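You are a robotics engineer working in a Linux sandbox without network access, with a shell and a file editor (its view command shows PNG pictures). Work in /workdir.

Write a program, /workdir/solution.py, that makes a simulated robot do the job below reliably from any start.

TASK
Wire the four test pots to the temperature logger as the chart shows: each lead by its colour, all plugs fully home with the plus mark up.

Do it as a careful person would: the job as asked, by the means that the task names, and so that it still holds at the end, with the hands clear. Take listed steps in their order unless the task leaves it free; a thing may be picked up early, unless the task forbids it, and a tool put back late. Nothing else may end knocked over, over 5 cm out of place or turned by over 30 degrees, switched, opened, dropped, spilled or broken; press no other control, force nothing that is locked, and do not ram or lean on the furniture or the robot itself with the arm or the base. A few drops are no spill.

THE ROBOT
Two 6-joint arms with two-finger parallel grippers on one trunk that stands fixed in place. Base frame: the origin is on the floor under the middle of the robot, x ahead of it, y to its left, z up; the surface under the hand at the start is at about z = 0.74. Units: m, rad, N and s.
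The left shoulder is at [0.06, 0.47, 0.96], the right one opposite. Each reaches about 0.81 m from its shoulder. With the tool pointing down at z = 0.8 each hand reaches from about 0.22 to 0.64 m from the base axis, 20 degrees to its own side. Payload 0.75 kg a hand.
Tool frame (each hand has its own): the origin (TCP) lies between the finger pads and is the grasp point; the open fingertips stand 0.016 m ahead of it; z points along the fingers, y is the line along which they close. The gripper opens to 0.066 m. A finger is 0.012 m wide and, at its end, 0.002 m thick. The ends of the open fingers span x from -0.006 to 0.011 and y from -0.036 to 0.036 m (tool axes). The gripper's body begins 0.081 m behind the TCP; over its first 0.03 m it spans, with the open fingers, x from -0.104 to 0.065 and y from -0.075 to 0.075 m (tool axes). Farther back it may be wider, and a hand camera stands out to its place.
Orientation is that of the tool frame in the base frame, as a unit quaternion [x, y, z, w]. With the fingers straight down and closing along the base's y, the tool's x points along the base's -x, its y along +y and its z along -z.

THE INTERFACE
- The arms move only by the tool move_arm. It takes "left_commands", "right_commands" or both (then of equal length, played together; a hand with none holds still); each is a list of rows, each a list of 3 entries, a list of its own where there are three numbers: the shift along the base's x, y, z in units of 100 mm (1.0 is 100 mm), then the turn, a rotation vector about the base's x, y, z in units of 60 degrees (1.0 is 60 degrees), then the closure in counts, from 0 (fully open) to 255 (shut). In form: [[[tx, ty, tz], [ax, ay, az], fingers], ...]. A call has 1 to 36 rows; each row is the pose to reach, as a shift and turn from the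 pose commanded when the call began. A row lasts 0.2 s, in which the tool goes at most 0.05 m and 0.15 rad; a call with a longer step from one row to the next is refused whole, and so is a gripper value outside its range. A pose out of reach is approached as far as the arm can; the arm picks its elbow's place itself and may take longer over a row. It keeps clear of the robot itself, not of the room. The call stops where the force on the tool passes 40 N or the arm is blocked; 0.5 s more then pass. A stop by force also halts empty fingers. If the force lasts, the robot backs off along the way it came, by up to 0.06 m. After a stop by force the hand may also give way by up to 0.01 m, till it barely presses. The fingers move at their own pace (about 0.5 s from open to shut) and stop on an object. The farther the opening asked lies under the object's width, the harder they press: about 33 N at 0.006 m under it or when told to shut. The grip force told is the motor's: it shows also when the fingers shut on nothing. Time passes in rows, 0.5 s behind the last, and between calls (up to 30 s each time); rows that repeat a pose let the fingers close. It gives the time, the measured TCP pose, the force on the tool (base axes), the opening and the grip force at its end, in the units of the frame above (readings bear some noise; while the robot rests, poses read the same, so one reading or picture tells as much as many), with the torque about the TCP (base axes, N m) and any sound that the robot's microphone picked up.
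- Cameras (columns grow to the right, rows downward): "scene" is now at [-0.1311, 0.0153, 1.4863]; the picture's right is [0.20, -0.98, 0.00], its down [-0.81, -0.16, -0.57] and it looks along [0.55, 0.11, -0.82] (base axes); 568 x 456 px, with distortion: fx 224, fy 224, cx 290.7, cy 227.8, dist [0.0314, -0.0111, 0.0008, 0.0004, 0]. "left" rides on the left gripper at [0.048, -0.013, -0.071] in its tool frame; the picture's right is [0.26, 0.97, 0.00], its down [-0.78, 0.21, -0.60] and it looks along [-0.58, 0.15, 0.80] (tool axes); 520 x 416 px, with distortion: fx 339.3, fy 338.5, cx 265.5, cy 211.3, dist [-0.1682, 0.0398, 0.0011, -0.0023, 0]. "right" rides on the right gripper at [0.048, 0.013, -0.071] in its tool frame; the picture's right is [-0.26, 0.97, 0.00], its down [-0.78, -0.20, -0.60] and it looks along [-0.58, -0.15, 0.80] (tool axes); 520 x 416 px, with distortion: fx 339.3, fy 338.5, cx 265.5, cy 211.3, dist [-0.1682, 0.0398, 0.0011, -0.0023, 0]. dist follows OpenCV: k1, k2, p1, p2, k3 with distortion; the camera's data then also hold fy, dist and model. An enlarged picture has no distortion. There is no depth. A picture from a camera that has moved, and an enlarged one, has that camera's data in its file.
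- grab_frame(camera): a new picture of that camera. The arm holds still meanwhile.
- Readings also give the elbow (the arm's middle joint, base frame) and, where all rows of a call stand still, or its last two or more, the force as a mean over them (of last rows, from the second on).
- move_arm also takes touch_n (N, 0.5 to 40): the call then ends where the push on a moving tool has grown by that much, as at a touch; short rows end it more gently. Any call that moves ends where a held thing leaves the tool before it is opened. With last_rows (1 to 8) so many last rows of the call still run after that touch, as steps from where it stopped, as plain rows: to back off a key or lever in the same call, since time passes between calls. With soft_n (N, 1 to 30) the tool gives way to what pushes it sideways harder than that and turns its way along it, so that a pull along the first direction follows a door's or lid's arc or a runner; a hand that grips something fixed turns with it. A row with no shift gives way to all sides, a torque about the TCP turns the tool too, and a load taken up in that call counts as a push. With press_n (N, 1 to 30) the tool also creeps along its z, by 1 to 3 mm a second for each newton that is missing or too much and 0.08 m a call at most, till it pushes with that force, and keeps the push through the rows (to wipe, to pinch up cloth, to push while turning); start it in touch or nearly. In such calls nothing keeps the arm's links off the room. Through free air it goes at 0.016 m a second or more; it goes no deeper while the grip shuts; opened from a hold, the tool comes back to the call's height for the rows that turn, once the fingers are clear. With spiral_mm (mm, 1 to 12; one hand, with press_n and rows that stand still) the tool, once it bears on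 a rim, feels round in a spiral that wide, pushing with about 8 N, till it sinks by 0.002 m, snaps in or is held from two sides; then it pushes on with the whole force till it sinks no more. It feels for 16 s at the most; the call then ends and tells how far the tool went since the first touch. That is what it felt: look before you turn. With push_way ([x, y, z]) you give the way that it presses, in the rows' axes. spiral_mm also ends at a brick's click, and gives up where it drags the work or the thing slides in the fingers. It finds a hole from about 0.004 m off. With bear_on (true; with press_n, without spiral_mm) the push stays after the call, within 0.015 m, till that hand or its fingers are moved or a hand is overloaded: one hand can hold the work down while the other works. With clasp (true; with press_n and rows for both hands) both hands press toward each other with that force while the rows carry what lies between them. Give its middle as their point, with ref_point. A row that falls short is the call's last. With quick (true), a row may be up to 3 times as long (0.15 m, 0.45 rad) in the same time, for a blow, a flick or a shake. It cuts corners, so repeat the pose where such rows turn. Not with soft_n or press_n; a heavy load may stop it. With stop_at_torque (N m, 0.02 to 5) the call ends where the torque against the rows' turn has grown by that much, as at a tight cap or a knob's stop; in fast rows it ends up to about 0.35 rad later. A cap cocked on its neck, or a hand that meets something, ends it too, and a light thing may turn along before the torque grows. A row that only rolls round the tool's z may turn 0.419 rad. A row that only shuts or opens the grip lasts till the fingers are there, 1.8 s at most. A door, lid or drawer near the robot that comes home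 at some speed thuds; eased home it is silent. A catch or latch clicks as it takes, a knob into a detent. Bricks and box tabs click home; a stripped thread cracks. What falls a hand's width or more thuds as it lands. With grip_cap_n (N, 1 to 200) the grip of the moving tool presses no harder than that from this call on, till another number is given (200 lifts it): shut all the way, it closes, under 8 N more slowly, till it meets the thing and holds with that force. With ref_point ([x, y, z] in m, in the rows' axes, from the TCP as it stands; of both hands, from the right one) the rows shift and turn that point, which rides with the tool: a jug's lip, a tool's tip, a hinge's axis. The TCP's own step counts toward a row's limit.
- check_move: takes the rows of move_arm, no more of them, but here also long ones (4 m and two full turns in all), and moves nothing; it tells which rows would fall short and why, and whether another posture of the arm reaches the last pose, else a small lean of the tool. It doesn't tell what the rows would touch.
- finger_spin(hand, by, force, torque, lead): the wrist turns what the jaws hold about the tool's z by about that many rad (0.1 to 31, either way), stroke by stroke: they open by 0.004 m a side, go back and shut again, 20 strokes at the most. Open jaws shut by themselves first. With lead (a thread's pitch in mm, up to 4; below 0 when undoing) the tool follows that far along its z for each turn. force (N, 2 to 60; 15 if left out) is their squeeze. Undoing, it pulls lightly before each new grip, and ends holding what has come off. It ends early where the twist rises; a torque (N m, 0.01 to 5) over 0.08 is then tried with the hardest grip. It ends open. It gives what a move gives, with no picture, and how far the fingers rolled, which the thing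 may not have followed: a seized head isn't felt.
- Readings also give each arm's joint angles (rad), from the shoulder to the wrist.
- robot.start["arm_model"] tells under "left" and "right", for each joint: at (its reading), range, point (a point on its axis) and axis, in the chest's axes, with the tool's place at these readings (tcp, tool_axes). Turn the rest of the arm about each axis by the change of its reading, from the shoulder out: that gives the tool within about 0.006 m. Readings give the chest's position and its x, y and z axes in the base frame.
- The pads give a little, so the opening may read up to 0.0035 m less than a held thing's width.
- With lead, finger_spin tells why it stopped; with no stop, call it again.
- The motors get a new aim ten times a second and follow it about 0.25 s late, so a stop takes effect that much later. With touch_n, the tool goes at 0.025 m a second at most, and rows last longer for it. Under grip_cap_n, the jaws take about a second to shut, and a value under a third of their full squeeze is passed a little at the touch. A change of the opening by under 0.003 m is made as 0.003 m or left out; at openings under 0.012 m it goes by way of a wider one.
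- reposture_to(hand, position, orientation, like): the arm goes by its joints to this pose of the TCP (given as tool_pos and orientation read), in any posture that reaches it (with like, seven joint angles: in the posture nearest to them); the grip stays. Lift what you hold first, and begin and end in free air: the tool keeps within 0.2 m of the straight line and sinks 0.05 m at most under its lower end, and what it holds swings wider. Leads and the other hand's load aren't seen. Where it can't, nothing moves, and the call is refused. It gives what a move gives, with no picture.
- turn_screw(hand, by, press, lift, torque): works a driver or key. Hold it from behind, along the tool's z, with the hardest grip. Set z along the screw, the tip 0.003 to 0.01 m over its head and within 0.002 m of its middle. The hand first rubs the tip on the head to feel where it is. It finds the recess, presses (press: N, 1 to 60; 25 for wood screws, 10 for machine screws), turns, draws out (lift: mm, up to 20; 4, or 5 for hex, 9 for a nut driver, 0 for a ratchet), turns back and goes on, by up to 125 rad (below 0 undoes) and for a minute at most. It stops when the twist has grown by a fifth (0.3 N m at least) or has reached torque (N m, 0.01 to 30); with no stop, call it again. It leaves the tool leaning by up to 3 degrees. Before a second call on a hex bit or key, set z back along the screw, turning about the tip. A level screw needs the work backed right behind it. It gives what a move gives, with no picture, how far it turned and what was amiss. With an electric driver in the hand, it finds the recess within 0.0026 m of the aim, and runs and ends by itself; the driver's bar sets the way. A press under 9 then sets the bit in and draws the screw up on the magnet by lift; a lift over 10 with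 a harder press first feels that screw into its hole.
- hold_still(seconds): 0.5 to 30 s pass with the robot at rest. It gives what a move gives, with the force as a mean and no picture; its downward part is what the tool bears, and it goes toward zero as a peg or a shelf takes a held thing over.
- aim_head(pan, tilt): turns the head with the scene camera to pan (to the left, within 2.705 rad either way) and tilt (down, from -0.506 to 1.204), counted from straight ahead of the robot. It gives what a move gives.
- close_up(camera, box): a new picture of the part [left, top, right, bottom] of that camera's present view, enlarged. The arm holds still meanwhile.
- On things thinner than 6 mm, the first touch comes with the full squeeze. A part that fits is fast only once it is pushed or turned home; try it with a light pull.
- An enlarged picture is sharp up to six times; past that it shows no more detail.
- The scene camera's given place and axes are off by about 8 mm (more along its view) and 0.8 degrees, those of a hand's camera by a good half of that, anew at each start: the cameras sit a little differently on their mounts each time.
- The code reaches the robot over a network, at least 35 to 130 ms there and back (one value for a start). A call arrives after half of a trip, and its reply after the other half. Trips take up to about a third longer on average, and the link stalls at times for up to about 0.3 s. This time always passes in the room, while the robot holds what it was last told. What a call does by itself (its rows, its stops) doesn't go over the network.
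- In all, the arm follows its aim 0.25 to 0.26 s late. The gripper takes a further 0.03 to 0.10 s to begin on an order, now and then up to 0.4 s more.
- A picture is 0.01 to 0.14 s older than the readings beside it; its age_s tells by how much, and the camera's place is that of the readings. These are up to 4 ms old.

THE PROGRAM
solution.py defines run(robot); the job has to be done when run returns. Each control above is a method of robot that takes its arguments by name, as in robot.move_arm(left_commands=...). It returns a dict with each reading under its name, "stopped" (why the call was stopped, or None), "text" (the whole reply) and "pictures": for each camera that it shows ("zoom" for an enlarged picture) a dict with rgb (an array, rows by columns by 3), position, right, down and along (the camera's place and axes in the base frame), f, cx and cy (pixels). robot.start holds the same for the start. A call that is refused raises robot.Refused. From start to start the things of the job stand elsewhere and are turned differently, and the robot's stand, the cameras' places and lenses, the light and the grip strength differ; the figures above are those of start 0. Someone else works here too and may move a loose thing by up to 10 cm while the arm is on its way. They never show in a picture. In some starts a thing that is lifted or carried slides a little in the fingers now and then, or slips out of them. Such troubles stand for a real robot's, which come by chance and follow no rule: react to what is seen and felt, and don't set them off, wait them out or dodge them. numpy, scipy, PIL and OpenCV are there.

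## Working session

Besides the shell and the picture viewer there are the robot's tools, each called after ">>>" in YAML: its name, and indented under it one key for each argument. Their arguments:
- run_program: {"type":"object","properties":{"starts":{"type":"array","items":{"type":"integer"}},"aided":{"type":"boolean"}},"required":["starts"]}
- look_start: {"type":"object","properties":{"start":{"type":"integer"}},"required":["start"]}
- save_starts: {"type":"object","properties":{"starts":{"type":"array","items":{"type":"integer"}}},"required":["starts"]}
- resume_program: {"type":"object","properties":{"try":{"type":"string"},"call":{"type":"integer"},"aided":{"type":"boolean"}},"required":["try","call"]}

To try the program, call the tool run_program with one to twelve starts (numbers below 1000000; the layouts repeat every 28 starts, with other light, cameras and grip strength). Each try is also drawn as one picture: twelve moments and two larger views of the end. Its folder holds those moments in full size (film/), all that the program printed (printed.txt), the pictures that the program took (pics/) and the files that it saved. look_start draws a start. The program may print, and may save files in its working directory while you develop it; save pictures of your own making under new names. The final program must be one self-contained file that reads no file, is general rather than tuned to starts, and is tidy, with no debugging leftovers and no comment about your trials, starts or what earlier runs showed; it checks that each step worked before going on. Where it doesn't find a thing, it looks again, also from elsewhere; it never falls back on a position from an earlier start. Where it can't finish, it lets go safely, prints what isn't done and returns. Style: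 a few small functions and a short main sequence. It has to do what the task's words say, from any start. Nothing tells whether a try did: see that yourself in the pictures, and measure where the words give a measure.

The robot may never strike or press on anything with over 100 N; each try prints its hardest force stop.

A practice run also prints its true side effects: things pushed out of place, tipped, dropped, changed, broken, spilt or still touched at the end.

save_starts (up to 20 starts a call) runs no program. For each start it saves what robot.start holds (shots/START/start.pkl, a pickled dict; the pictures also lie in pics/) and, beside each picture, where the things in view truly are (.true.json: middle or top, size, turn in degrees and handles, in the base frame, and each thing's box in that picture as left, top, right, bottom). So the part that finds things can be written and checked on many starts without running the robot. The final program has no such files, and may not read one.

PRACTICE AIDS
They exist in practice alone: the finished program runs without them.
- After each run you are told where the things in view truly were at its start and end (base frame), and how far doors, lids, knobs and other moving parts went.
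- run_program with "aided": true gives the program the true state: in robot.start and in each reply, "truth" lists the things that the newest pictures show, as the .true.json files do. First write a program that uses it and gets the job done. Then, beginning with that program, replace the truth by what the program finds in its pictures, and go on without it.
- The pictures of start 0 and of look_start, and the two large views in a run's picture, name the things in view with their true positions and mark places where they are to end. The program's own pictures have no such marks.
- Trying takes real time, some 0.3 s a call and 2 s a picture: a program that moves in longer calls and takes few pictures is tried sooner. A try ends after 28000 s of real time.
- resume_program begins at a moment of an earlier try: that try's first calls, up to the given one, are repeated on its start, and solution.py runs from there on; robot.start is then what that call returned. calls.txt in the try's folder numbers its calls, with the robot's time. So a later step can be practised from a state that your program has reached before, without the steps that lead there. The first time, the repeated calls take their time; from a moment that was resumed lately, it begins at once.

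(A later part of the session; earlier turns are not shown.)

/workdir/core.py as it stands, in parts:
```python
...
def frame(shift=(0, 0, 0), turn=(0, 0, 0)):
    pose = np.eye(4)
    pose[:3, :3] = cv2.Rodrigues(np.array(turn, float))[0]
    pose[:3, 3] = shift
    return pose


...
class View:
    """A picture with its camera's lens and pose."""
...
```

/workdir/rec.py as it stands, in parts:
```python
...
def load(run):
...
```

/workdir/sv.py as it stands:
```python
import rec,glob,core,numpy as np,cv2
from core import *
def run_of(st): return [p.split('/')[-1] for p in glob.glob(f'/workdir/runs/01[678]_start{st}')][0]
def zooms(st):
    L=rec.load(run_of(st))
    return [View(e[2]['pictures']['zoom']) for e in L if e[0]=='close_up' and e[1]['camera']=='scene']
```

View /workdir/v/m0.png

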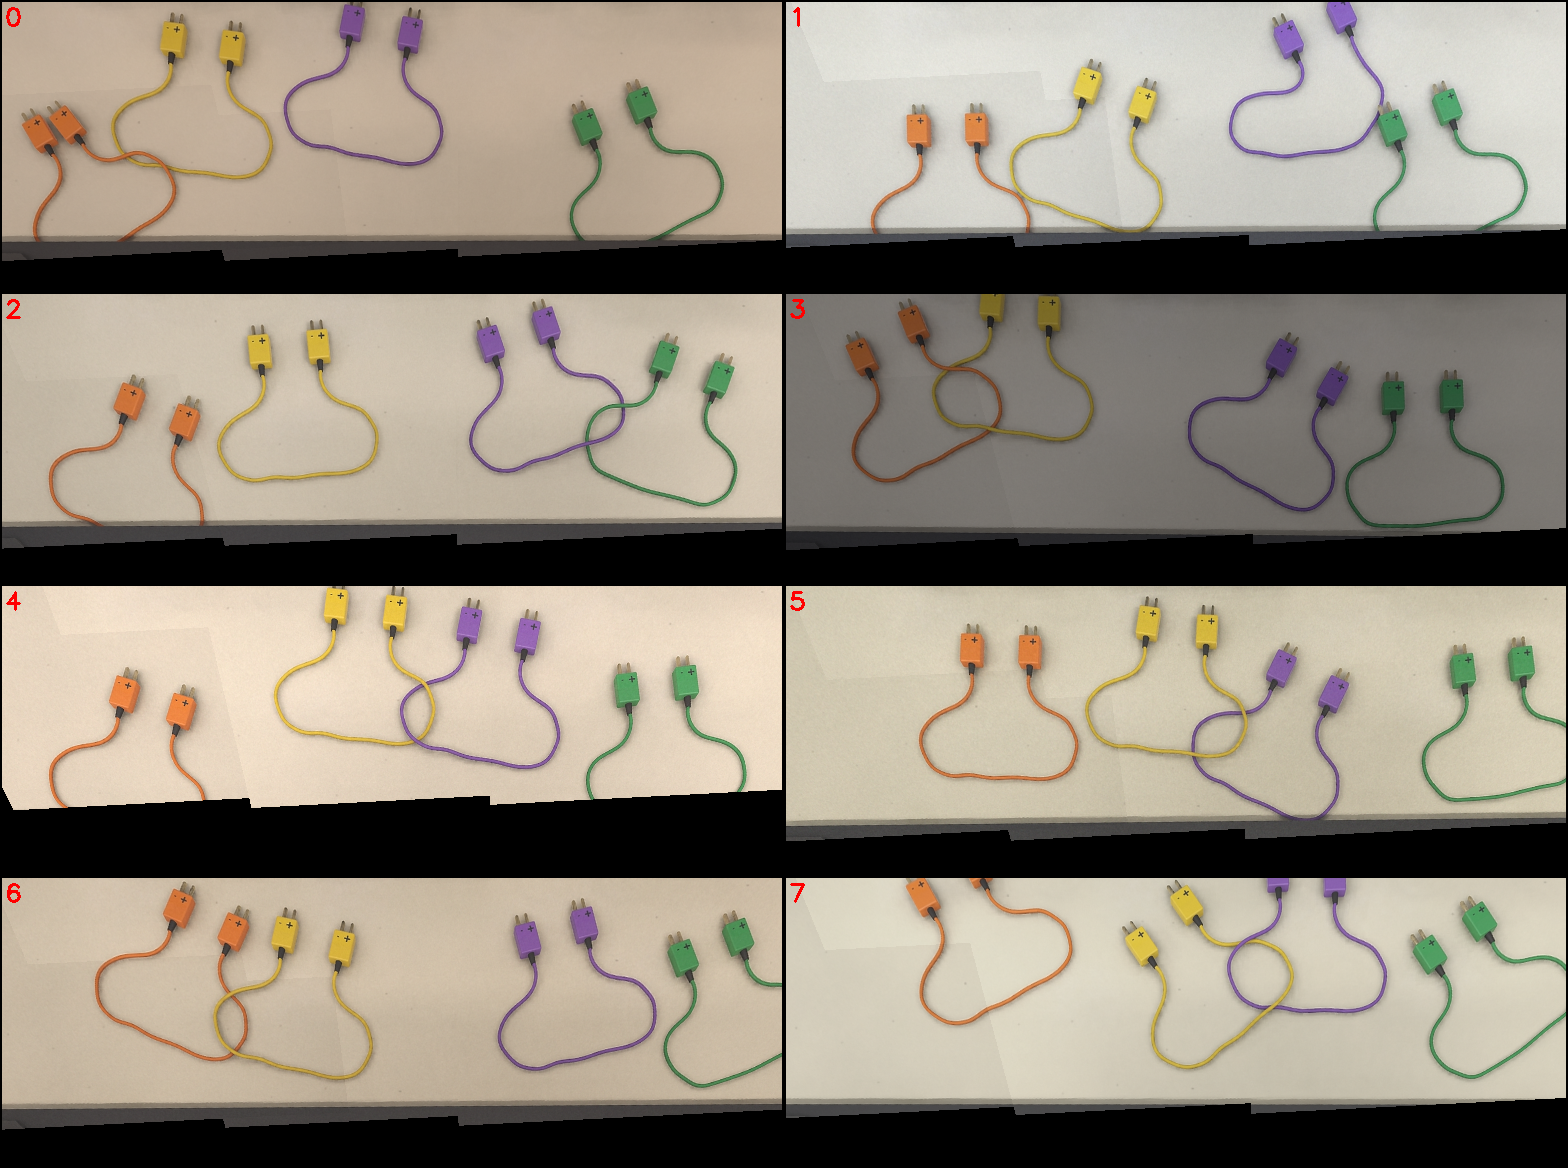

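View /workdir/v/m2.png

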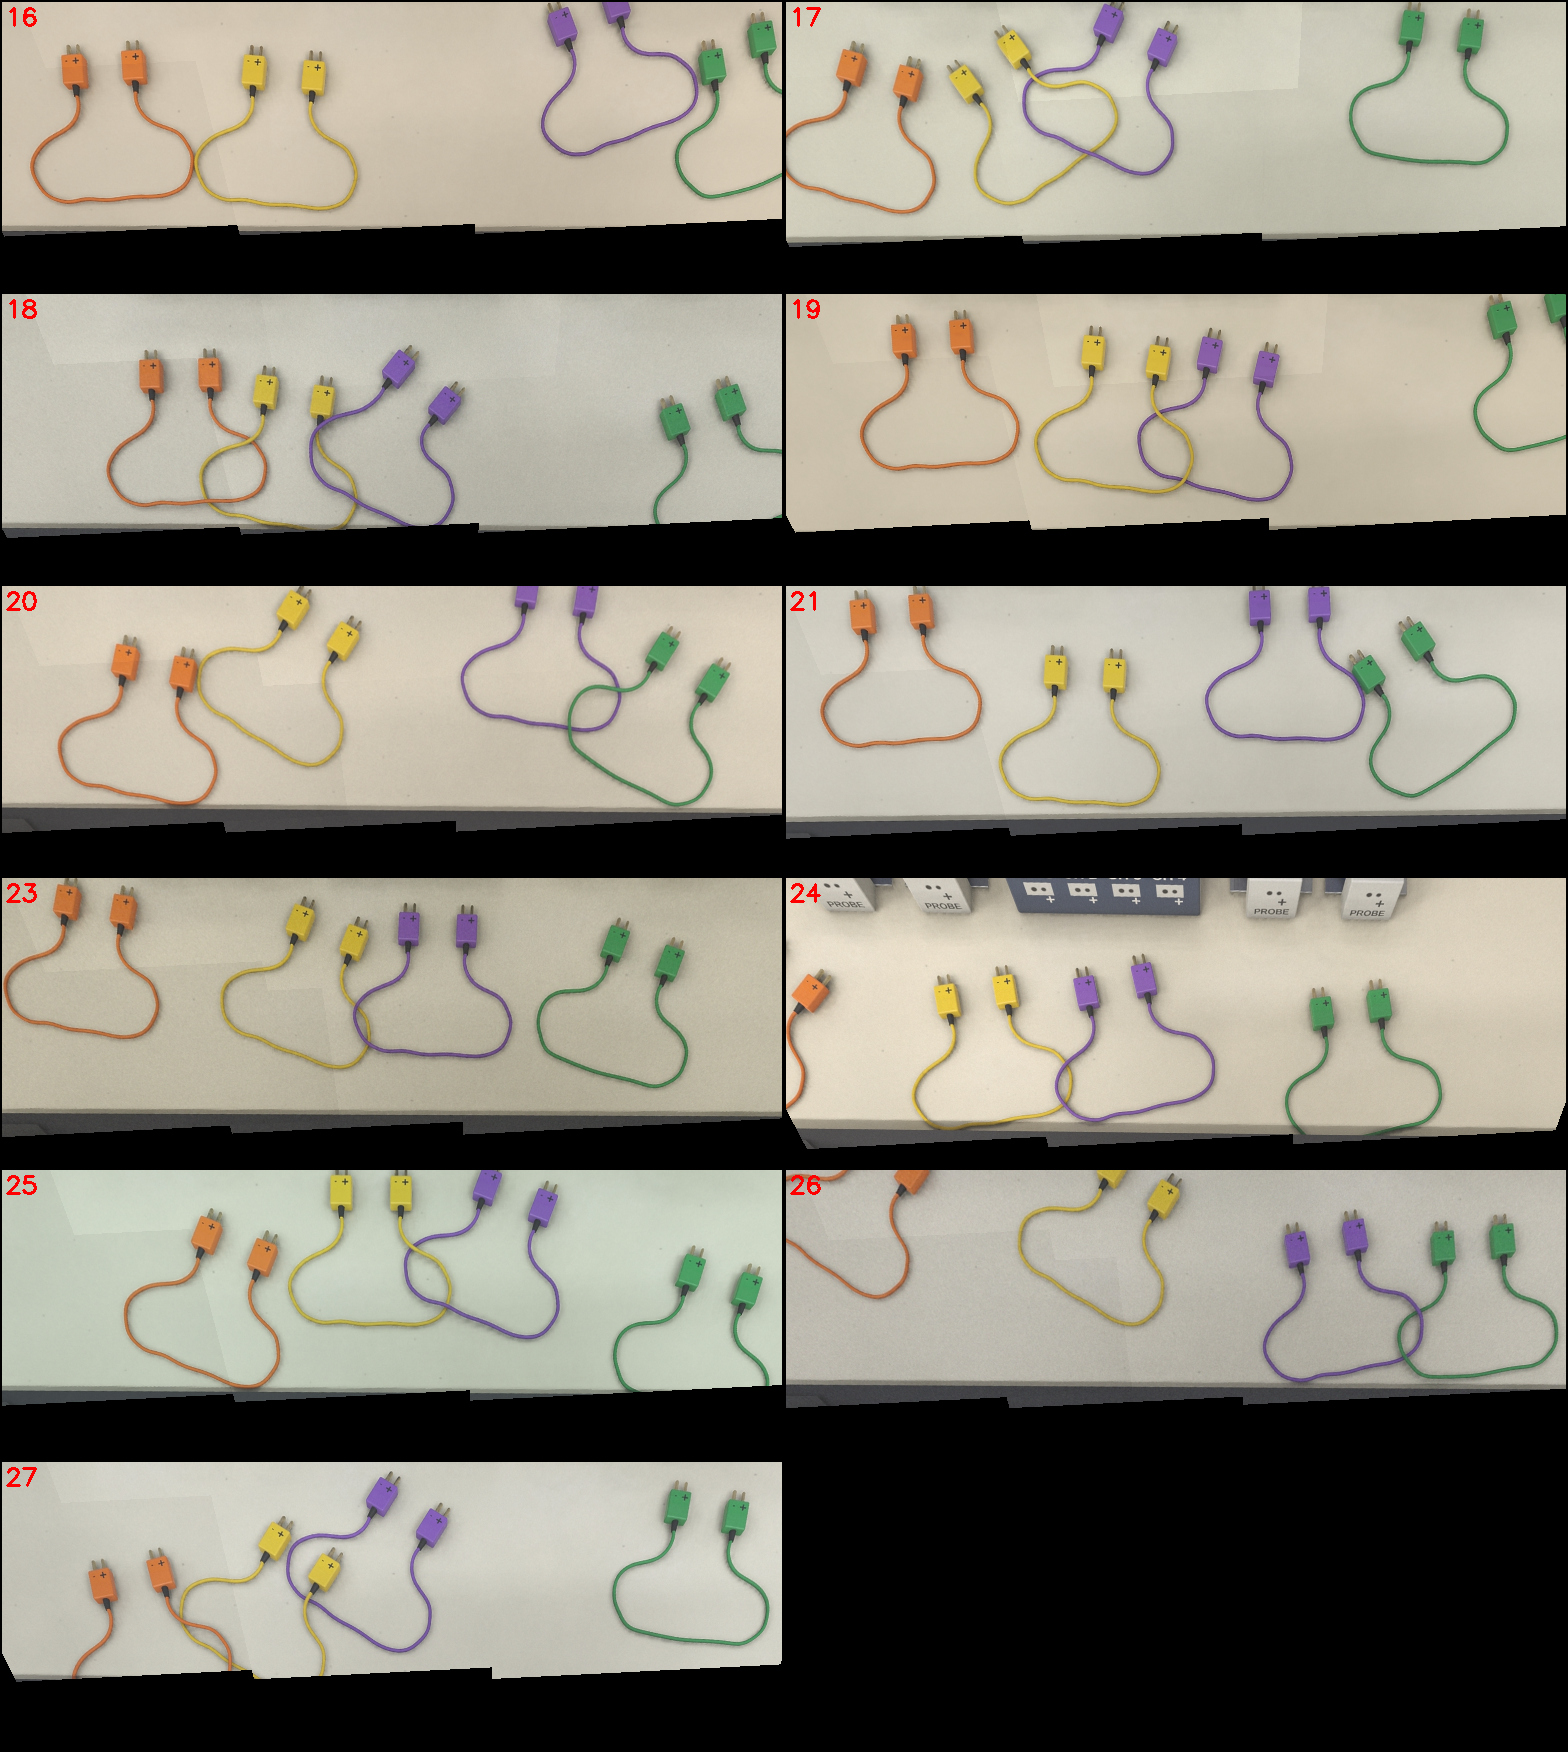

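View /workdir/v/m1.png

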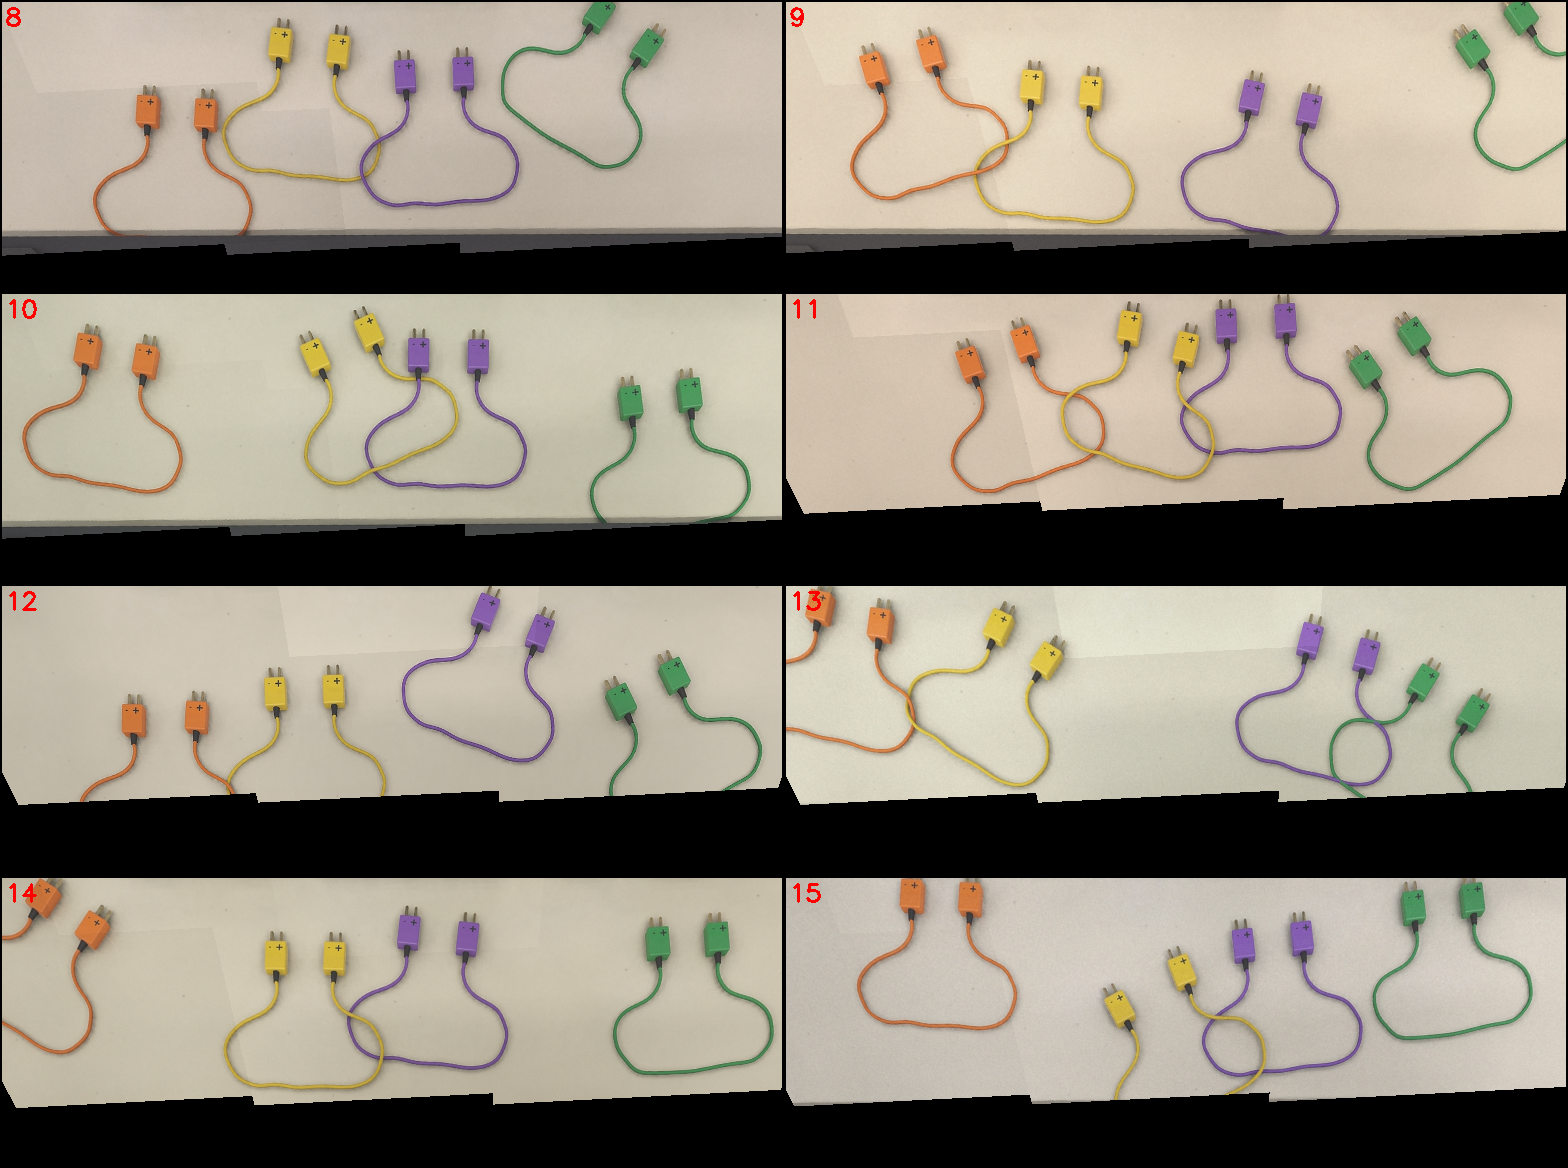

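```bash
cd /workdir && cat > mkset.py <<'E'
# collects all surveys (initial layouts and later states) as (tag,row,tiles)
import pickle,glob,numpy as np,rec
from sv import *
out=[]
for st in range(28):
    L=rec.load(run_of(st)); Z=[View(e[2]['pictures']['zoom']) for e in L if e[0]=='close_up' and e[1]['camera']=='scene']
    row=frame((0.46 if st==24 else 0.529,{0:.08,17:.08,24:.12,25:-.01}.get(st,.03),0.78))
    out.append((f'L{st}',row,[dict(z.__dict__) for z in Z[1:4]]))
for p in sorted(glob.glob('runs/0[12][09]_*/dump.pkl')):
    _,sv=pickle.load(open(p,'rb'))
    for n,row,tiles in sv: out.append((p.split('/')[1][4:]+f'#{n}',row,tiles))
pickle.dump(out,open('set.pkl','wb')); print(len(out),[o[0] for o in out[28:]])
E
python3 mkset.py; sed -n 1,5p runs/019_start50/log.txt; grep -h MOVE runs/019_start50/log.txt
```

```text
131 ['start40#20', 'start40#53', 'start40#133', 'start40#185', 'start40#217', 'start40#236', 'start40#255', 'start40#317', 'start40#350', 'start40#361', 'start40#380', 'start40#399', 'start40#408', 'start40#417', 'start40#426', 'start40#435', 'start50#20', 'start50#53', 'start50#89', 'start50#108', 'start50#127', 'start50#159', 'start50#192', 'start50#211', 'start50#253', 'start50#295', 'start50#314', 'start50#333', 'start50#352', 'start50#395', 'start50#428', 'start30#20', 'start30#52', 'start30#84', 'start30#103', 'start30#117', 'start30#128', 'start30#142', 'start30#153', 'start31#20', 'start31#63', 'start31#82', 'start31#96', 'start31#107', 'start31#118', 'start31#129', 'start32#20', 'start32#29', 'start32#48', 'start32#80', 'start32#105', 'start32#124', 'start32#143', 'start32#168', 'start32#193', 'start35#20', 'start35#39', 'start35#58', 'start35#108', 'start35#152', 'start35#171', 'start35#204', 'start35#248', 'start35#267', 'start35#286', 'start35#305',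 'start35#324', 'start35#356', 'start35#399', 'start35#432', 'start35#492', 'start46#20', 'start46#52', 'start46#71', 'start46#113', 'start46#132', 'start46#151', 'start46#170', 'start46#189', 'start46#208', 'start46#227', 'start46#246', 'start46#265', 'start46#284', 'start46#294', 'start46#304', 'start46#314', 'start46#324', 'start54#20', 'start54#52', 'start54#124', 'start54#156', 'start54#172', 'start54#191', 'start54#210', 'start54#229', 'start54#243', 'start54#257', 'start54#289', 'start54#298', 'start54#307', 'start54#316', 'start54#325']
#11 chart {'yellow': ('pot 1', 'CH 3'), 'green': ('pot 2', 'CH 1'), 'orange': ('pot 3', 'CH 4'), 'purple': ('pot 4', 'CH 2')}
#13    sock 19 [ -4.3 -14.7   2.6] [ 0.3 -0.4 -3.3]
#13 bearings left [ 3.  -2.5  1.3] err [-0.6  0.5 -1.1  1.6  1.8  0.5] mount [ 4.5  5.6 -1.2]
#16    sock 19 [10.  -8.8 -4.4] [-4.6 -0.7  1.6]
#16 bearings right [2.9 1.9 0.9] err [ 0.7 -0.7  1.1 -1.5 -1.8  6.3] mount [-5.1 -2.3  8.9]
#20 MOVE yellow CH 3 from [408. 138.] -20 to socket
#53 MOVE yellow pot 1 from [435. 211.] 40 to socket
#89 MOVE green pot 2 from [ 442. -204.] 20 to [310.  65.]
#108 MOVE green CH 1 from [ 395. -221.] -60 to [ 325. -205.]
#127 MOVE purple CH 2 from [468. -72.] -20 to socket
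#159 MOVE purple pot 4 from [ 441. -141.] -30 to socket
#192 MOVE green CH 1 from [ 320. -212.] -20 to [340.  20.]
#211 MOVE green pot 2 from [305.  71.] 30 to socket
#253 MOVE green CH 1 from [343.  17.] -60 to socket
#295 MOVE orange pot 3 from [433. 367.] -10 to [310.  80.]
#314 MOVE orange CH 4 from [385. 379.] 60 to [310. 125.]
#333 MOVE orange pot 3 from [310.  74.] -20 to [310. -55.]
#352 MOVE orange pot 3 from [309. -61.] -10 to socket
#395 MOVE orange CH 4 from [296. 121.] 90 to socket
```

```bash
cd /workdir; wc -l core.py; sed -n 1,420p core.py
```

```text
1060 core.py
"""Wires the four test pots to the temperature logger as the chart shows.

Plug and socket frames: x is the way of insertion, y left, z up; the origin lies
between the pins (holes) on the mating face, so both frames coincide when a plug is home.
"""
import contextlib
import itertools

import cv2
import numpy as np
from numpy.linalg import inv, norm
from scipy import ndimage
from scipy.optimize import least_squares

MM = 0.001
DEG = np.pi / 180
TABLE = 0.74
GRID = 2 * MM

# Plugs: body size, marks on the top face; per colour its hue, hue range and least saturation.
BODY = np.array([34.3, 25.2, 12.7]) * MM
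PIN, TAIL = 14.5 * MM, 48 * MM
PLUS, MINUS = np.array([[-8.7, -5.25, 6.35], [-8.5, 5.95, 6.35]]) * MM
COLOURS = {"orange": (22, 12, 0.45), "yellow": (49, 12, 0.40),
           "green": (131, 35, 0.20), "purple": (275, 28, 0.18)}

# Leads: length, the widest span of their plugs, and the headings along the loop that they make at rest.
LEAD, SPAN = 0.45, 0.385
HALF_LOOP = np.array([-14, -54, -60, -30, 10, 40, 76, 89, 89]) * DEG
LOOP = np.r_[HALF_LOOP, np.pi - HALF_LOOP[::-1]]

# Sockets: place along the row, and printed marks as (y, z, area, dark) in mm.
SOCKET_HEIGHT = 40 * MM
ROW = {"pot 1": 0.310, "pot 2": 0.195, "CH 1": 0.075, "CH 2": 0.025,
       "CH 3": -0.025, "CH 4": -0.075, "pot 3": -0.195, "pot 4": -0.310}
HOLES = [(5.5, 0, 28, 1), (-5.5, 0, 21, 1)]
CHANNEL_MARKS = HOLES + [(-9.55, -14.9, 34, 0), (14.0, 21.75, 57, 0), (1.05, 21.8, 68, 0)]
POT_MARKS = HOLES + [(-10.55, -13.45, 34, 1), (17.95, -27.3, 27, 1), (9.55, -27.7, 32, 1),
                     (0.35, -28.0, 31, 1), (-8.3, -28.05, 35, 1), (-16.05, -28.0, 27, 1)]

# Where the pins are aimed in one attempt after the other, as (y, z) from where the holes are seen.
AIMS = np.array([(0, 0.2), (0, 0.9), (0, -0.6), (0.8, 0.4), (-0.8, 0.4), (0, 1.4)]) * MM

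# Hand (tool frame): the fingertip's lowest corner, one finger's wedge, the edges of the body.
FINGERTIP = np.array([0.0105, 0, 0.016])
FINGER = np.array([(x, y, 0.016) for x in (-0.006, 0.011) for y in (0.0008, 0.003)]
                  + [(x, y, -0.02) for x in (-0.009, 0.017) for y in (0.0016, 0.015)])
HAND = np.array(list(itertools.product((-0.104, -0.05, 0, 0.065), (-0.075, 0, 0.075), (-0.081, -0.111))))
FULL_GAP, NARROW_GAP = 0.066, 0.035
TILTS = np.array([2, 8, 13, 18, 22, 26, 30, 33, 36, 39, 42]) * DEG

# Arm: lengths of upper arm, forearm and hand; per joint half the dead band of its friction (rad) and its stiffness.
PLATFORM = 0.165
UPPER_ARM, FOREARM, WRIST = 0.306, 0.300, 0.200
PLAY = np.array([3, 18, 6, 3.5, 3.5, 3.5]) * 1e-3
STIFFNESS = np.array([120, 280, 340, 60, 180, 60])

# Head: pan and tilt from which the bench is looked at.
GAZES = [(0.05, 0.75), (0.2, 0.85), (-0.1, 0.65)]


class Setback(Exception):
    """A step did not work out; it may be tried again."""


def first_to_work(step, choices):
    """Tries a step with one choice after the other until it works out."""
    for choice in choices[:-1]:
        try:
            return step(choice)
        except Setback as setback:
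            print(f"trying again: {setback}")
    return step(choices[-1])


# ---------------------------------------------------------------- geometry

def frame(shift=(0, 0, 0), turn=(0, 0, 0)):
    pose = np.eye(4)
    pose[:3, :3] = cv2.Rodrigues(np.array(turn, float))[0]
    pose[:3, 3] = shift
    return pose


def apply(pose, points):
    return np.asarray(points, float) @ pose[:3, :3].T + pose[:3, 3]


def offset(start, end):
    """Shift and turn (base axes) that lead from one pose to another."""
    turn = end[:3, :3] @ start[:3, :3].T
    axis = np.array([turn[2, 1] - turn[1, 2], turn[0, 2] - turn[2, 0], turn[1, 0] - turn[0, 1]]) / 2
    angle = np.arctan2(norm(axis), (np.trace(turn) - 1) / 2)
    return np.r_[end[:3, 3] - start[:3, 3], axis * angle / max(norm(axis), 1e-12)]


def yaw(pose):
    return np.arctan2(pose[1, 0], pose[0, 0])


def raised(pose, height):
    return frame((0, 0, height)) @ pose


def from_axes(x, y, z, origin):
    pose = frame(origin)
    u, _, v = np.linalg.svd(np.column_stack([x, y, z]))
    pose[:3, :3] = u @ v
    return pose


def refine(guess, misfit, doubt, start=None):
    """The pose near `guess` with the least misfit; `doubt` is the guess's error in mm and degrees."""
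    unit = np.repeat(doubt, 6 // len(doubt)) * np.repeat([MM, DEG], 3)

    def pose(step):
        return guess @ frame(*np.split(step * unit, 2))

    def residuals(step):
        errors = misfit(pose(step))
        return np.r_[np.sign(errors) * np.sqrt(4 * np.log1p(errors ** 2 / 4)), step]

    first = np.zeros(6) if start is None else offset(np.eye(4), inv(guess) @ start) / unit
    return pose(least_squares(lambda shifted: residuals(shifted - 1), first + 1, max_nfev=30, ftol=1e-4).x - 1)


# ---------------------------------------------------------------- pictures

class View:
    """A picture with its camera's lens and pose."""

    def __init__(self, picture, pose=None):
        self.rgb = np.ascontiguousarray(picture["rgb"], np.uint8)
        self.focal = np.array([picture["f"], picture.get("fy", picture["f"])])
        self.centre = np.array([picture["cx"], picture["cy"]])
        self.dist = np.array(picture.get("dist", np.zeros(5)), float)
        self.clear = np.ones(self.rgb.shape[:2], np.uint8)
        self.pose = from_axes(*(picture[key] for key in ("right", "down", "along", "position"))) if pose is None else pose

    def project(self, points):
        local = apply(inv(self.pose), points)
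        depth = np.maximum(local[..., 2], MM)
        x, y = np.clip(local[..., 0] / depth, -1.5, 1.5), np.clip(local[..., 1] / depth, -1.5, 1.5)
        k1, k2, p1, p2, k3 = self.dist
        r = x * x + y * y
        gain = 1 + r * (k1 + r * (k2 + r * k3))
        bent = [x * gain + 2 * p1 * x * y + p2 * (r + 2 * x * x),
                y * gain + 2 * p2 * x * y + p1 * (r + 2 * y * y)]
        return np.stack(bent, -1) * self.focal + self.centre

    def at_height(self, point, height):
        """Slides a point along its line of sight to this height."""
        ray = point - self.pose[:3, 3]
        return point + ray * (height - point[2]) / ray[2]

    def sample(self, points, picture=None):
        """What the picture shows at a grid of points; zero outside it."""
        pixels = self.project(points).astype(np.float32)
        return cv2.remap(self.rgb if picture is None else picture, pixels[..., 0], pixels[..., 1], cv2.INTER_LINEAR)

    def cover(self, corners):
        """Notes that a convex thing in the foreground hides a part of the picture."""
        cv2.fillConvexPoly(self.clear, cv2.convexHull(np.round(self.project(corners)).astype(np.int32)), 0)


class Camera:
    def __init__(self, robot, name):
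        self.robot, self.name = robot, name
        self.lens = robot.start["pictures"][name]

    def look(self):
        self.lens = self.robot.grab_frame(camera=self.name)["pictures"][self.name]
        return View(self.lens)

    def zoom(self, point, times, pose=None):
        """An enlarged picture around a point; `pose` is the camera's, if it has moved."""
        whole = View(self.lens, pose)
        size = np.array(whole.rgb.shape[1::-1])
        corner = np.clip(whole.project(point) - size / times / 2, 0, size - size / times)
        box = [int(v) for v in np.r_[corner, corner + size / times]]
        return View(self.robot.close_up(camera=self.name, box=box)["pictures"]["zoom"])


def face_grid(pose, ys, zs, step):
    """Points on a pose's y-z plane, laid out as one sees it from the front (ranges in mm)."""
    y, z = np.meshgrid(np.arange(ys[1], ys[0], -step), np.arange(zs[1], zs[0], -step))
    return apply(pose, np.stack([0 * y, y, z], -1) * MM)


def disc(size):
    return cv2.getStructuringElement(cv2.MORPH_ELLIPSE, (int(size) | 1,) * 2)


def blobs(mask):
    """Label picture, then centre (column, row), area and size of each connected patch."""
    _, labels, stats, centres = cv2.connectedComponentsWithStats(mask.astype(np.uint8))
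    return labels, centres[1:], stats[1:, 4], stats[1:, 2:4]


def hsv_of(rgb):
    return cv2.cvtColor(cv2.GaussianBlur(rgb.astype(np.float32) / 255, (0, 0), 0.8), cv2.COLOR_RGB2HSV)


def tinted(hsv, hue, spread, saturation):
    return (abs(hsv[..., 0] - hue) < spread) & (hsv[..., 1] > saturation) & (hsv[..., 2] > 0.15)


# ---------------------------------------------------------------- sockets

def marks_of(socket):
    """The marks on the face that bears this socket, its own holes first."""
    if socket.startswith("pot"):
        return np.array(POT_MARKS)
    channels = sorted((ROW[name] - ROW[socket] for name in ROW if name.startswith("CH")), key=abs)
    return np.vstack([np.array(CHANNEL_MARKS) + [y / MM, 0, 0, 0] for y in channels])


def marks_seen(view, face, width, height, step=0.25):
    """Small dark and bright patches on a face, as rows of (y, z, area, dark) in mm."""
    grid = face_grid(face, (-width, width), (-height, height), step)
    red = cv2.GaussianBlur(view.sample(grid)[..., 0].astype(np.float32), (0, 0), 1)
    hidden = view.sample(grid, view.clear) == 0
    wide, narrow = (np.ones((int(size / step) | 1,) * 2, np.uint8) for size in (10, 6))
    ground, ink = cv2.morphologyEx(red, cv2.MORPH_OPEN, narrow), cv2.dilate(red, narrow)
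    masks = [(2 * red > ground + ink) & (ink > 1.5 * ground), red < 0.66 * cv2.morphologyEx(red, cv2.MORPH_CLOSE, wide)]
    found = []
    for dark, mask in enumerate(masks):
        _, centres, areas, sizes = blobs(mask | hidden)
        found += [(*([width, height] - centre * step), area * step ** 2, dark)
                  for centre, area, size in zip(centres, areas, sizes)
                  if area * step ** 2 > 8 and size.max() * step < 16 and size.max() < 1.9 * size.min()]
    return np.array(found).reshape(-1, 4)


def match(model, seen, reach):
    """Pairs of model marks and seen marks of the same kind and size within `reach` mm."""
    apart = norm(model[:, None, :2] - seen[None, :, :2], axis=2)
    alike = (model[:, None, 3] == seen[None, :, 3]) & (abs(np.log(seen[None, :, 2] / model[:, None, 2])) < 0.45)
    apart = np.where(alike, apart, np.inf)
    good = apart.min(1, initial=np.inf) < reach
    return np.flatnonzero(good), apart[good].argmin(1) if good.any() else []


def spot_holes(view, guess, model, reach):
    """Moves the guess onto the pair of holes around which most marks fit."""
    seen = marks_seen(view, guess, reach + abs(model[:, 0]).max() + 15, reach + 40)
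    options = []
    for left, right in itertools.permutations(seen[seen[:, 3] == 1], 2):
        span, middle = left[:2] - right[:2], (left[:2] + right[:2]) / 2
        if 9 < span[0] < 13.5 and abs(span[1]) < 1.6 and left[2] > right[2] and norm(middle) < reach:
            turn = np.array([[span[0], span[1]], [-span[1], span[0]]]) / 11
            placed = np.c_[model[:, :2] @ turn + middle, model[:, 2] * np.linalg.det(turn), model[:, 3]]
            fits = match(placed, seen, 2.5 + 0.06 * norm(model[:, :2], axis=1))[0]
            if 0 in fits and 1 in fits:
                options.append((2 * norm(middle) / reach - len(fits), middle, span))
    if not options:
        raise Setback("the socket's holes are not in view")
    _, middle, span = min(options, key=lambda option: option[0])
    pose = guess @ frame((0, *middle * MM), (np.arctan2(span[1], span[0]), 0, 0))
    pose[:3, 3] += (pose[:3, 3] - view.pose[:3, 3]) * (11 / norm(span) - 1)
    return pose


def find_socket(view, guess, socket, reach, doubt):
    """The socket's pose, and how many marks bear it out."""
    model = marks_of(socket)
    pose = spot_holes(view, guess, model, reach)
    pixel = view.focal[0] * MM / norm(pose[:3, 3] - view.pose[:3, 3])
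    for slack in (0.06, 0.02, 0):
        seen = marks_seen(view, pose, abs(model[:, 0]).max() + 20, 45)
        known, found = match(model, seen, 1.0 + slack * (30 + norm(model[:, :2], axis=1)))
        if len(known) < 2:
            raise Setback("the socket's marks don't fit")
        points = np.c_[np.zeros(len(known)), model[known, :2]] * MM
        pixels = view.project(apply(pose, np.c_[np.zeros(len(known)), seen[found, :2]] * MM))
        noise = np.hypot(0.2, 0.06 * pixel)
        pose = refine(guess, lambda p: (view.project(apply(p, points)) - pixels).ravel() / noise, doubt, pose)
    return pose, len(known)


def fit_holes(view, guess, doubt):
    """The socket's pose from as much of its holes' rims as the pins leave in view."""
    holes = np.array(HOLES)

    def misfit(pose, points):
        eye, points = apply(inv(pose), view.pose[:3, 3]), apply(inv(pose), points)
        on_face = (eye + (points - eye) * eye[0] / (eye[0] - points[:, :1]))[:, 1:] / MM
        return (norm(on_face[:, None] - holes[:, :2], axis=2) - np.sqrt(holes[:, 2] / np.pi)).min(1)

    grid = face_grid(guess, (-12, 12), (-6.5, 6.5), 0.2)
    red = cv2.GaussianBlur(view.sample(grid)[..., 0].astype(np.float32), (0, 0), 1.2)
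    clear = ndimage.binary_erosion(view.sample(grid, view.clear), iterations=2)
    dark = ndimage.binary_fill_holes(red < 0.66 * np.percentile(red * clear, 85))
    rims, pose = grid[dark & ~ndimage.binary_erosion(dark) & clear], guess
    for reach in (3, 1.5, 0.6):
        rim = rims[abs(misfit(pose, rims)) < reach]
        if len(rim) < 35:
            raise Setback("the socket's holes are hidden")
        pose = refine(guess, lambda p: misfit(p, rim) / reach, doubt, pose)
    return pose


# ---------------------------------------------------------------- plugs

def rounded_body(radius=1.9 * MM):
    ways = np.array([way for way in itertools.product((0, 0.5, 1), repeat=3) if max(way) == 1])
    corner = BODY / 2 - radius + radius * ways / norm(ways, axis=1)[:, None]
    return np.vstack([corner * signs for signs in itertools.product((1, -1), repeat=3)]) - [BODY[0] / 2, 0, 0]


SHELL = rounded_body()
MIDDLE = np.array([-BODY[0] / 2, 0, 0])


def outline(corners):
    """The corners of the convex outline around some pixels, and the outward normal of each side."""
    hull = corners[cv2.convexHull(corners.astype(np.float32), returnPoints=False)[:, 0]]
    sides = np.roll(hull, -1, 0) - hull
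    return hull, np.c_[sides[:, 1], -sides[:, 0]] / np.maximum(norm(sides, axis=1), 1e-9)[:, None]


def edges_near(chroma, corners, reach, count=120):
    """The pixels near an outline at which the colour falls off most steeply, where it clearly does."""
    hull, normals = outline(corners)
    ring = np.vstack([hull, hull[:1]])
    along = np.r_[0, np.cumsum(norm(np.diff(ring, axis=0), axis=1))]
    stations = (np.arange(count) + 0.5) / count * along[-1]
    points = np.stack([np.interp(stations, along, values) for values in ring.T], -1)
    rays = points[:, None] + np.arange(-reach, reach, 0.25)[:, None] * normals[np.searchsorted(along, stations) - 1, None]
    fall = -ndimage.gaussian_filter1d(ndimage.map_coordinates(chroma, rays.T[::-1], order=1, mode="nearest"), 3, 0, 1)
    steepest = fall.argmax(0)
    clear = (fall.max(0) > 0.012 * np.percentile(chroma, 99.5)) & (steepest > 0) & (steepest < len(fall) - 1)
    return rays[np.arange(count), steepest][clear]


def plus_near(view, plug):
    """The pixel in the middle of the plus mark, as a list of one, or of none if there is no such mark."""
    x, y = np.mgrid[-5.5:5.6:0.25, -5.5:5.6:0.25]
    grid = apply(plug, PLUS + np.stack([x, y, 0 * x], -1) * MM)
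    shade = cv2.GaussianBlur(view.sample(grid).max(2).astype(np.float32), (0, 0), 1)
    labels, _, areas, sizes = blobs(shade < 0.8 * cv2.morphologyEx(shade, cv2.MORPH_CLOSE, disc(18)))
    marks = np.flatnonzero((areas > 150) & (areas < 640) & (sizes.min(1) > 16))
    return np.array([view.project(grid[labels == 1 + mark].mean(0)) for mark in marks[:1]]).reshape(-1, 2)


def table_grid(xs, ys, step):
    """Points at the height of a lying plug's middle; rows run along x, columns along y."""
    x, y = np.meshgrid(np.arange(*xs, step), np.arange(*ys, step), indexing="ij")
    return np.stack([x, y, np.full_like(x, TABLE + BODY[2] / 2)], -1)


def spot_plugs(show, grid, colour, headings):
    """Rough poses of the plugs of one colour, the clearest first; `show` gives the colours seen at a grid of points."""
    low, hsv, high = (hsv_of(show(grid + [0, 0, z])) for z in (-5 * MM, 0, 5 * MM))
    tint = (tinted(low, *COLOURS[colour]) & tinted(high, *COLOURS[colour])).astype(np.float32)
    dark = ((hsv[..., 2] < 0.45 * np.percentile(hsv[..., 2], 75)) * (1 - tint)).astype(np.float32)
    step = norm(grid[0, 1] - grid[0, 0]) / MM
    u, v = np.mgrid[-int(30 / step):int(30 / step) + 1, -int(30 / step):int(30 / step) + 1] * step
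    scores = []
    for heading in headings:
        x, y = u * np.cos(heading) + v * np.sin(heading), abs(v * np.cos(heading) - u * np.sin(heading))
        body, boot = (abs(x) < 18) & (y < 12.5), (abs(x + 24) < 4) & (y < 3)
        rim = (abs(x) < 25) & (y < 19) & ~body
        scores.append(cv2.filter2D(tint, -1, body / body.sum() - 0.5 * rim / rim.sum())
                      + cv2.filter2D(dark, -1, 0.3 * boot / boot.sum()))
    best, found = np.max(scores, 0), []
    while best.max() > 0.55:
        at = np.unravel_index(best.argmax(), best.shape)
        heading = headings[np.argmax([score[at] for score in scores])]
        found.append(frame(grid[at], (0, 0, heading)) @ frame(-MIDDLE))
        best[norm(grid - grid[at], axis=2) < 0.023] = 0
    return found


def fit_plug(view, guess, colour, doubt):
    """The plug's pose from its outline and its plus mark, and whether that mark is seen."""
    pixel = view.focal[0] * MM / norm(apply(guess, MIDDLE) - view.pose[:3, 3])
    chroma = cv2.GaussianBlur(view.rgb @ np.cos((COLOURS[colour][0] - np.array([0, 120, 240])) * DEG), (0, 0), 0.8)
    noise, pose = np.hypot(0.5, 0.08 * pixel), guess
    for reach in (6, 4, 2, 1, 0.6):
        edge = edges_near(chroma, view.project(apply(pose, SHELL)), reach * pixel + 2)
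        if len(edge) < 55:
            raise Setback(f"the {colour} plug's outline is unclear")
        plus = plus_near(view, pose)[:reach < 4]

        def misfit(pose):
            hull, normals = outline(view.project(apply(pose, SHELL)))
            outside = (edge @ normals.T - (hull * normals).sum(1)).max(1)
            return np.r_[outside / 2, (plus - view.project(apply(pose, PLUS))).ravel()] / (reach * noise)

        pose = refine(guess, misfit, doubt, pose)
    return pose, len(plus) > 0


# ---------------------------------------------------------------- arms

def grasp(tilt, height=MM):
    """The tool's pose in the frame of a plug that it holds by the sides, leaning forward, the tips at this height."""
    return frame((-0.0205, 0, height - BODY[2] / 2), (0, np.pi - tilt, 0)) @ frame(-FINGERTIP)


class Arm:
    """One arm and its camera. `aim` is the commanded posture; `error` is by how much the joints are off their readings."""

    def __init__(self, robot, side):
        self.robot, self.side = robot, side
        model = robot.start["arm_model"][side]
        chest = from_axes(*robot.start["chest axes"], robot.start["chest position"])
        self.zero, self.range, points, axes = (np.delete(model[key], 2, 0) for key in ("at", "range", "point", "axis"))
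        self.points, self.axes = apply(chest, points), axes @ chest[:3, :3].T
        self.tool = chest @ from_axes(*model["tool_axes"], model["tcp"])
        self.error = np.zeros(6)
        self.take(robot.start)
        self.aim, self.grip, self.shift, self.held = self.joints, 0, np.eye(4), None
        self.camera = Camera(robot, side)
        self.mount = self.given_mount = inv(self.pose) @ View(self.camera.lens).pose

    def take(self, reply):
        *axis, w = reply[self.side + "_orientation"]
        turn = np.array(axis) * 2 * np.arctan2(norm(axis), w) / max(norm(axis), 1e-9)
```

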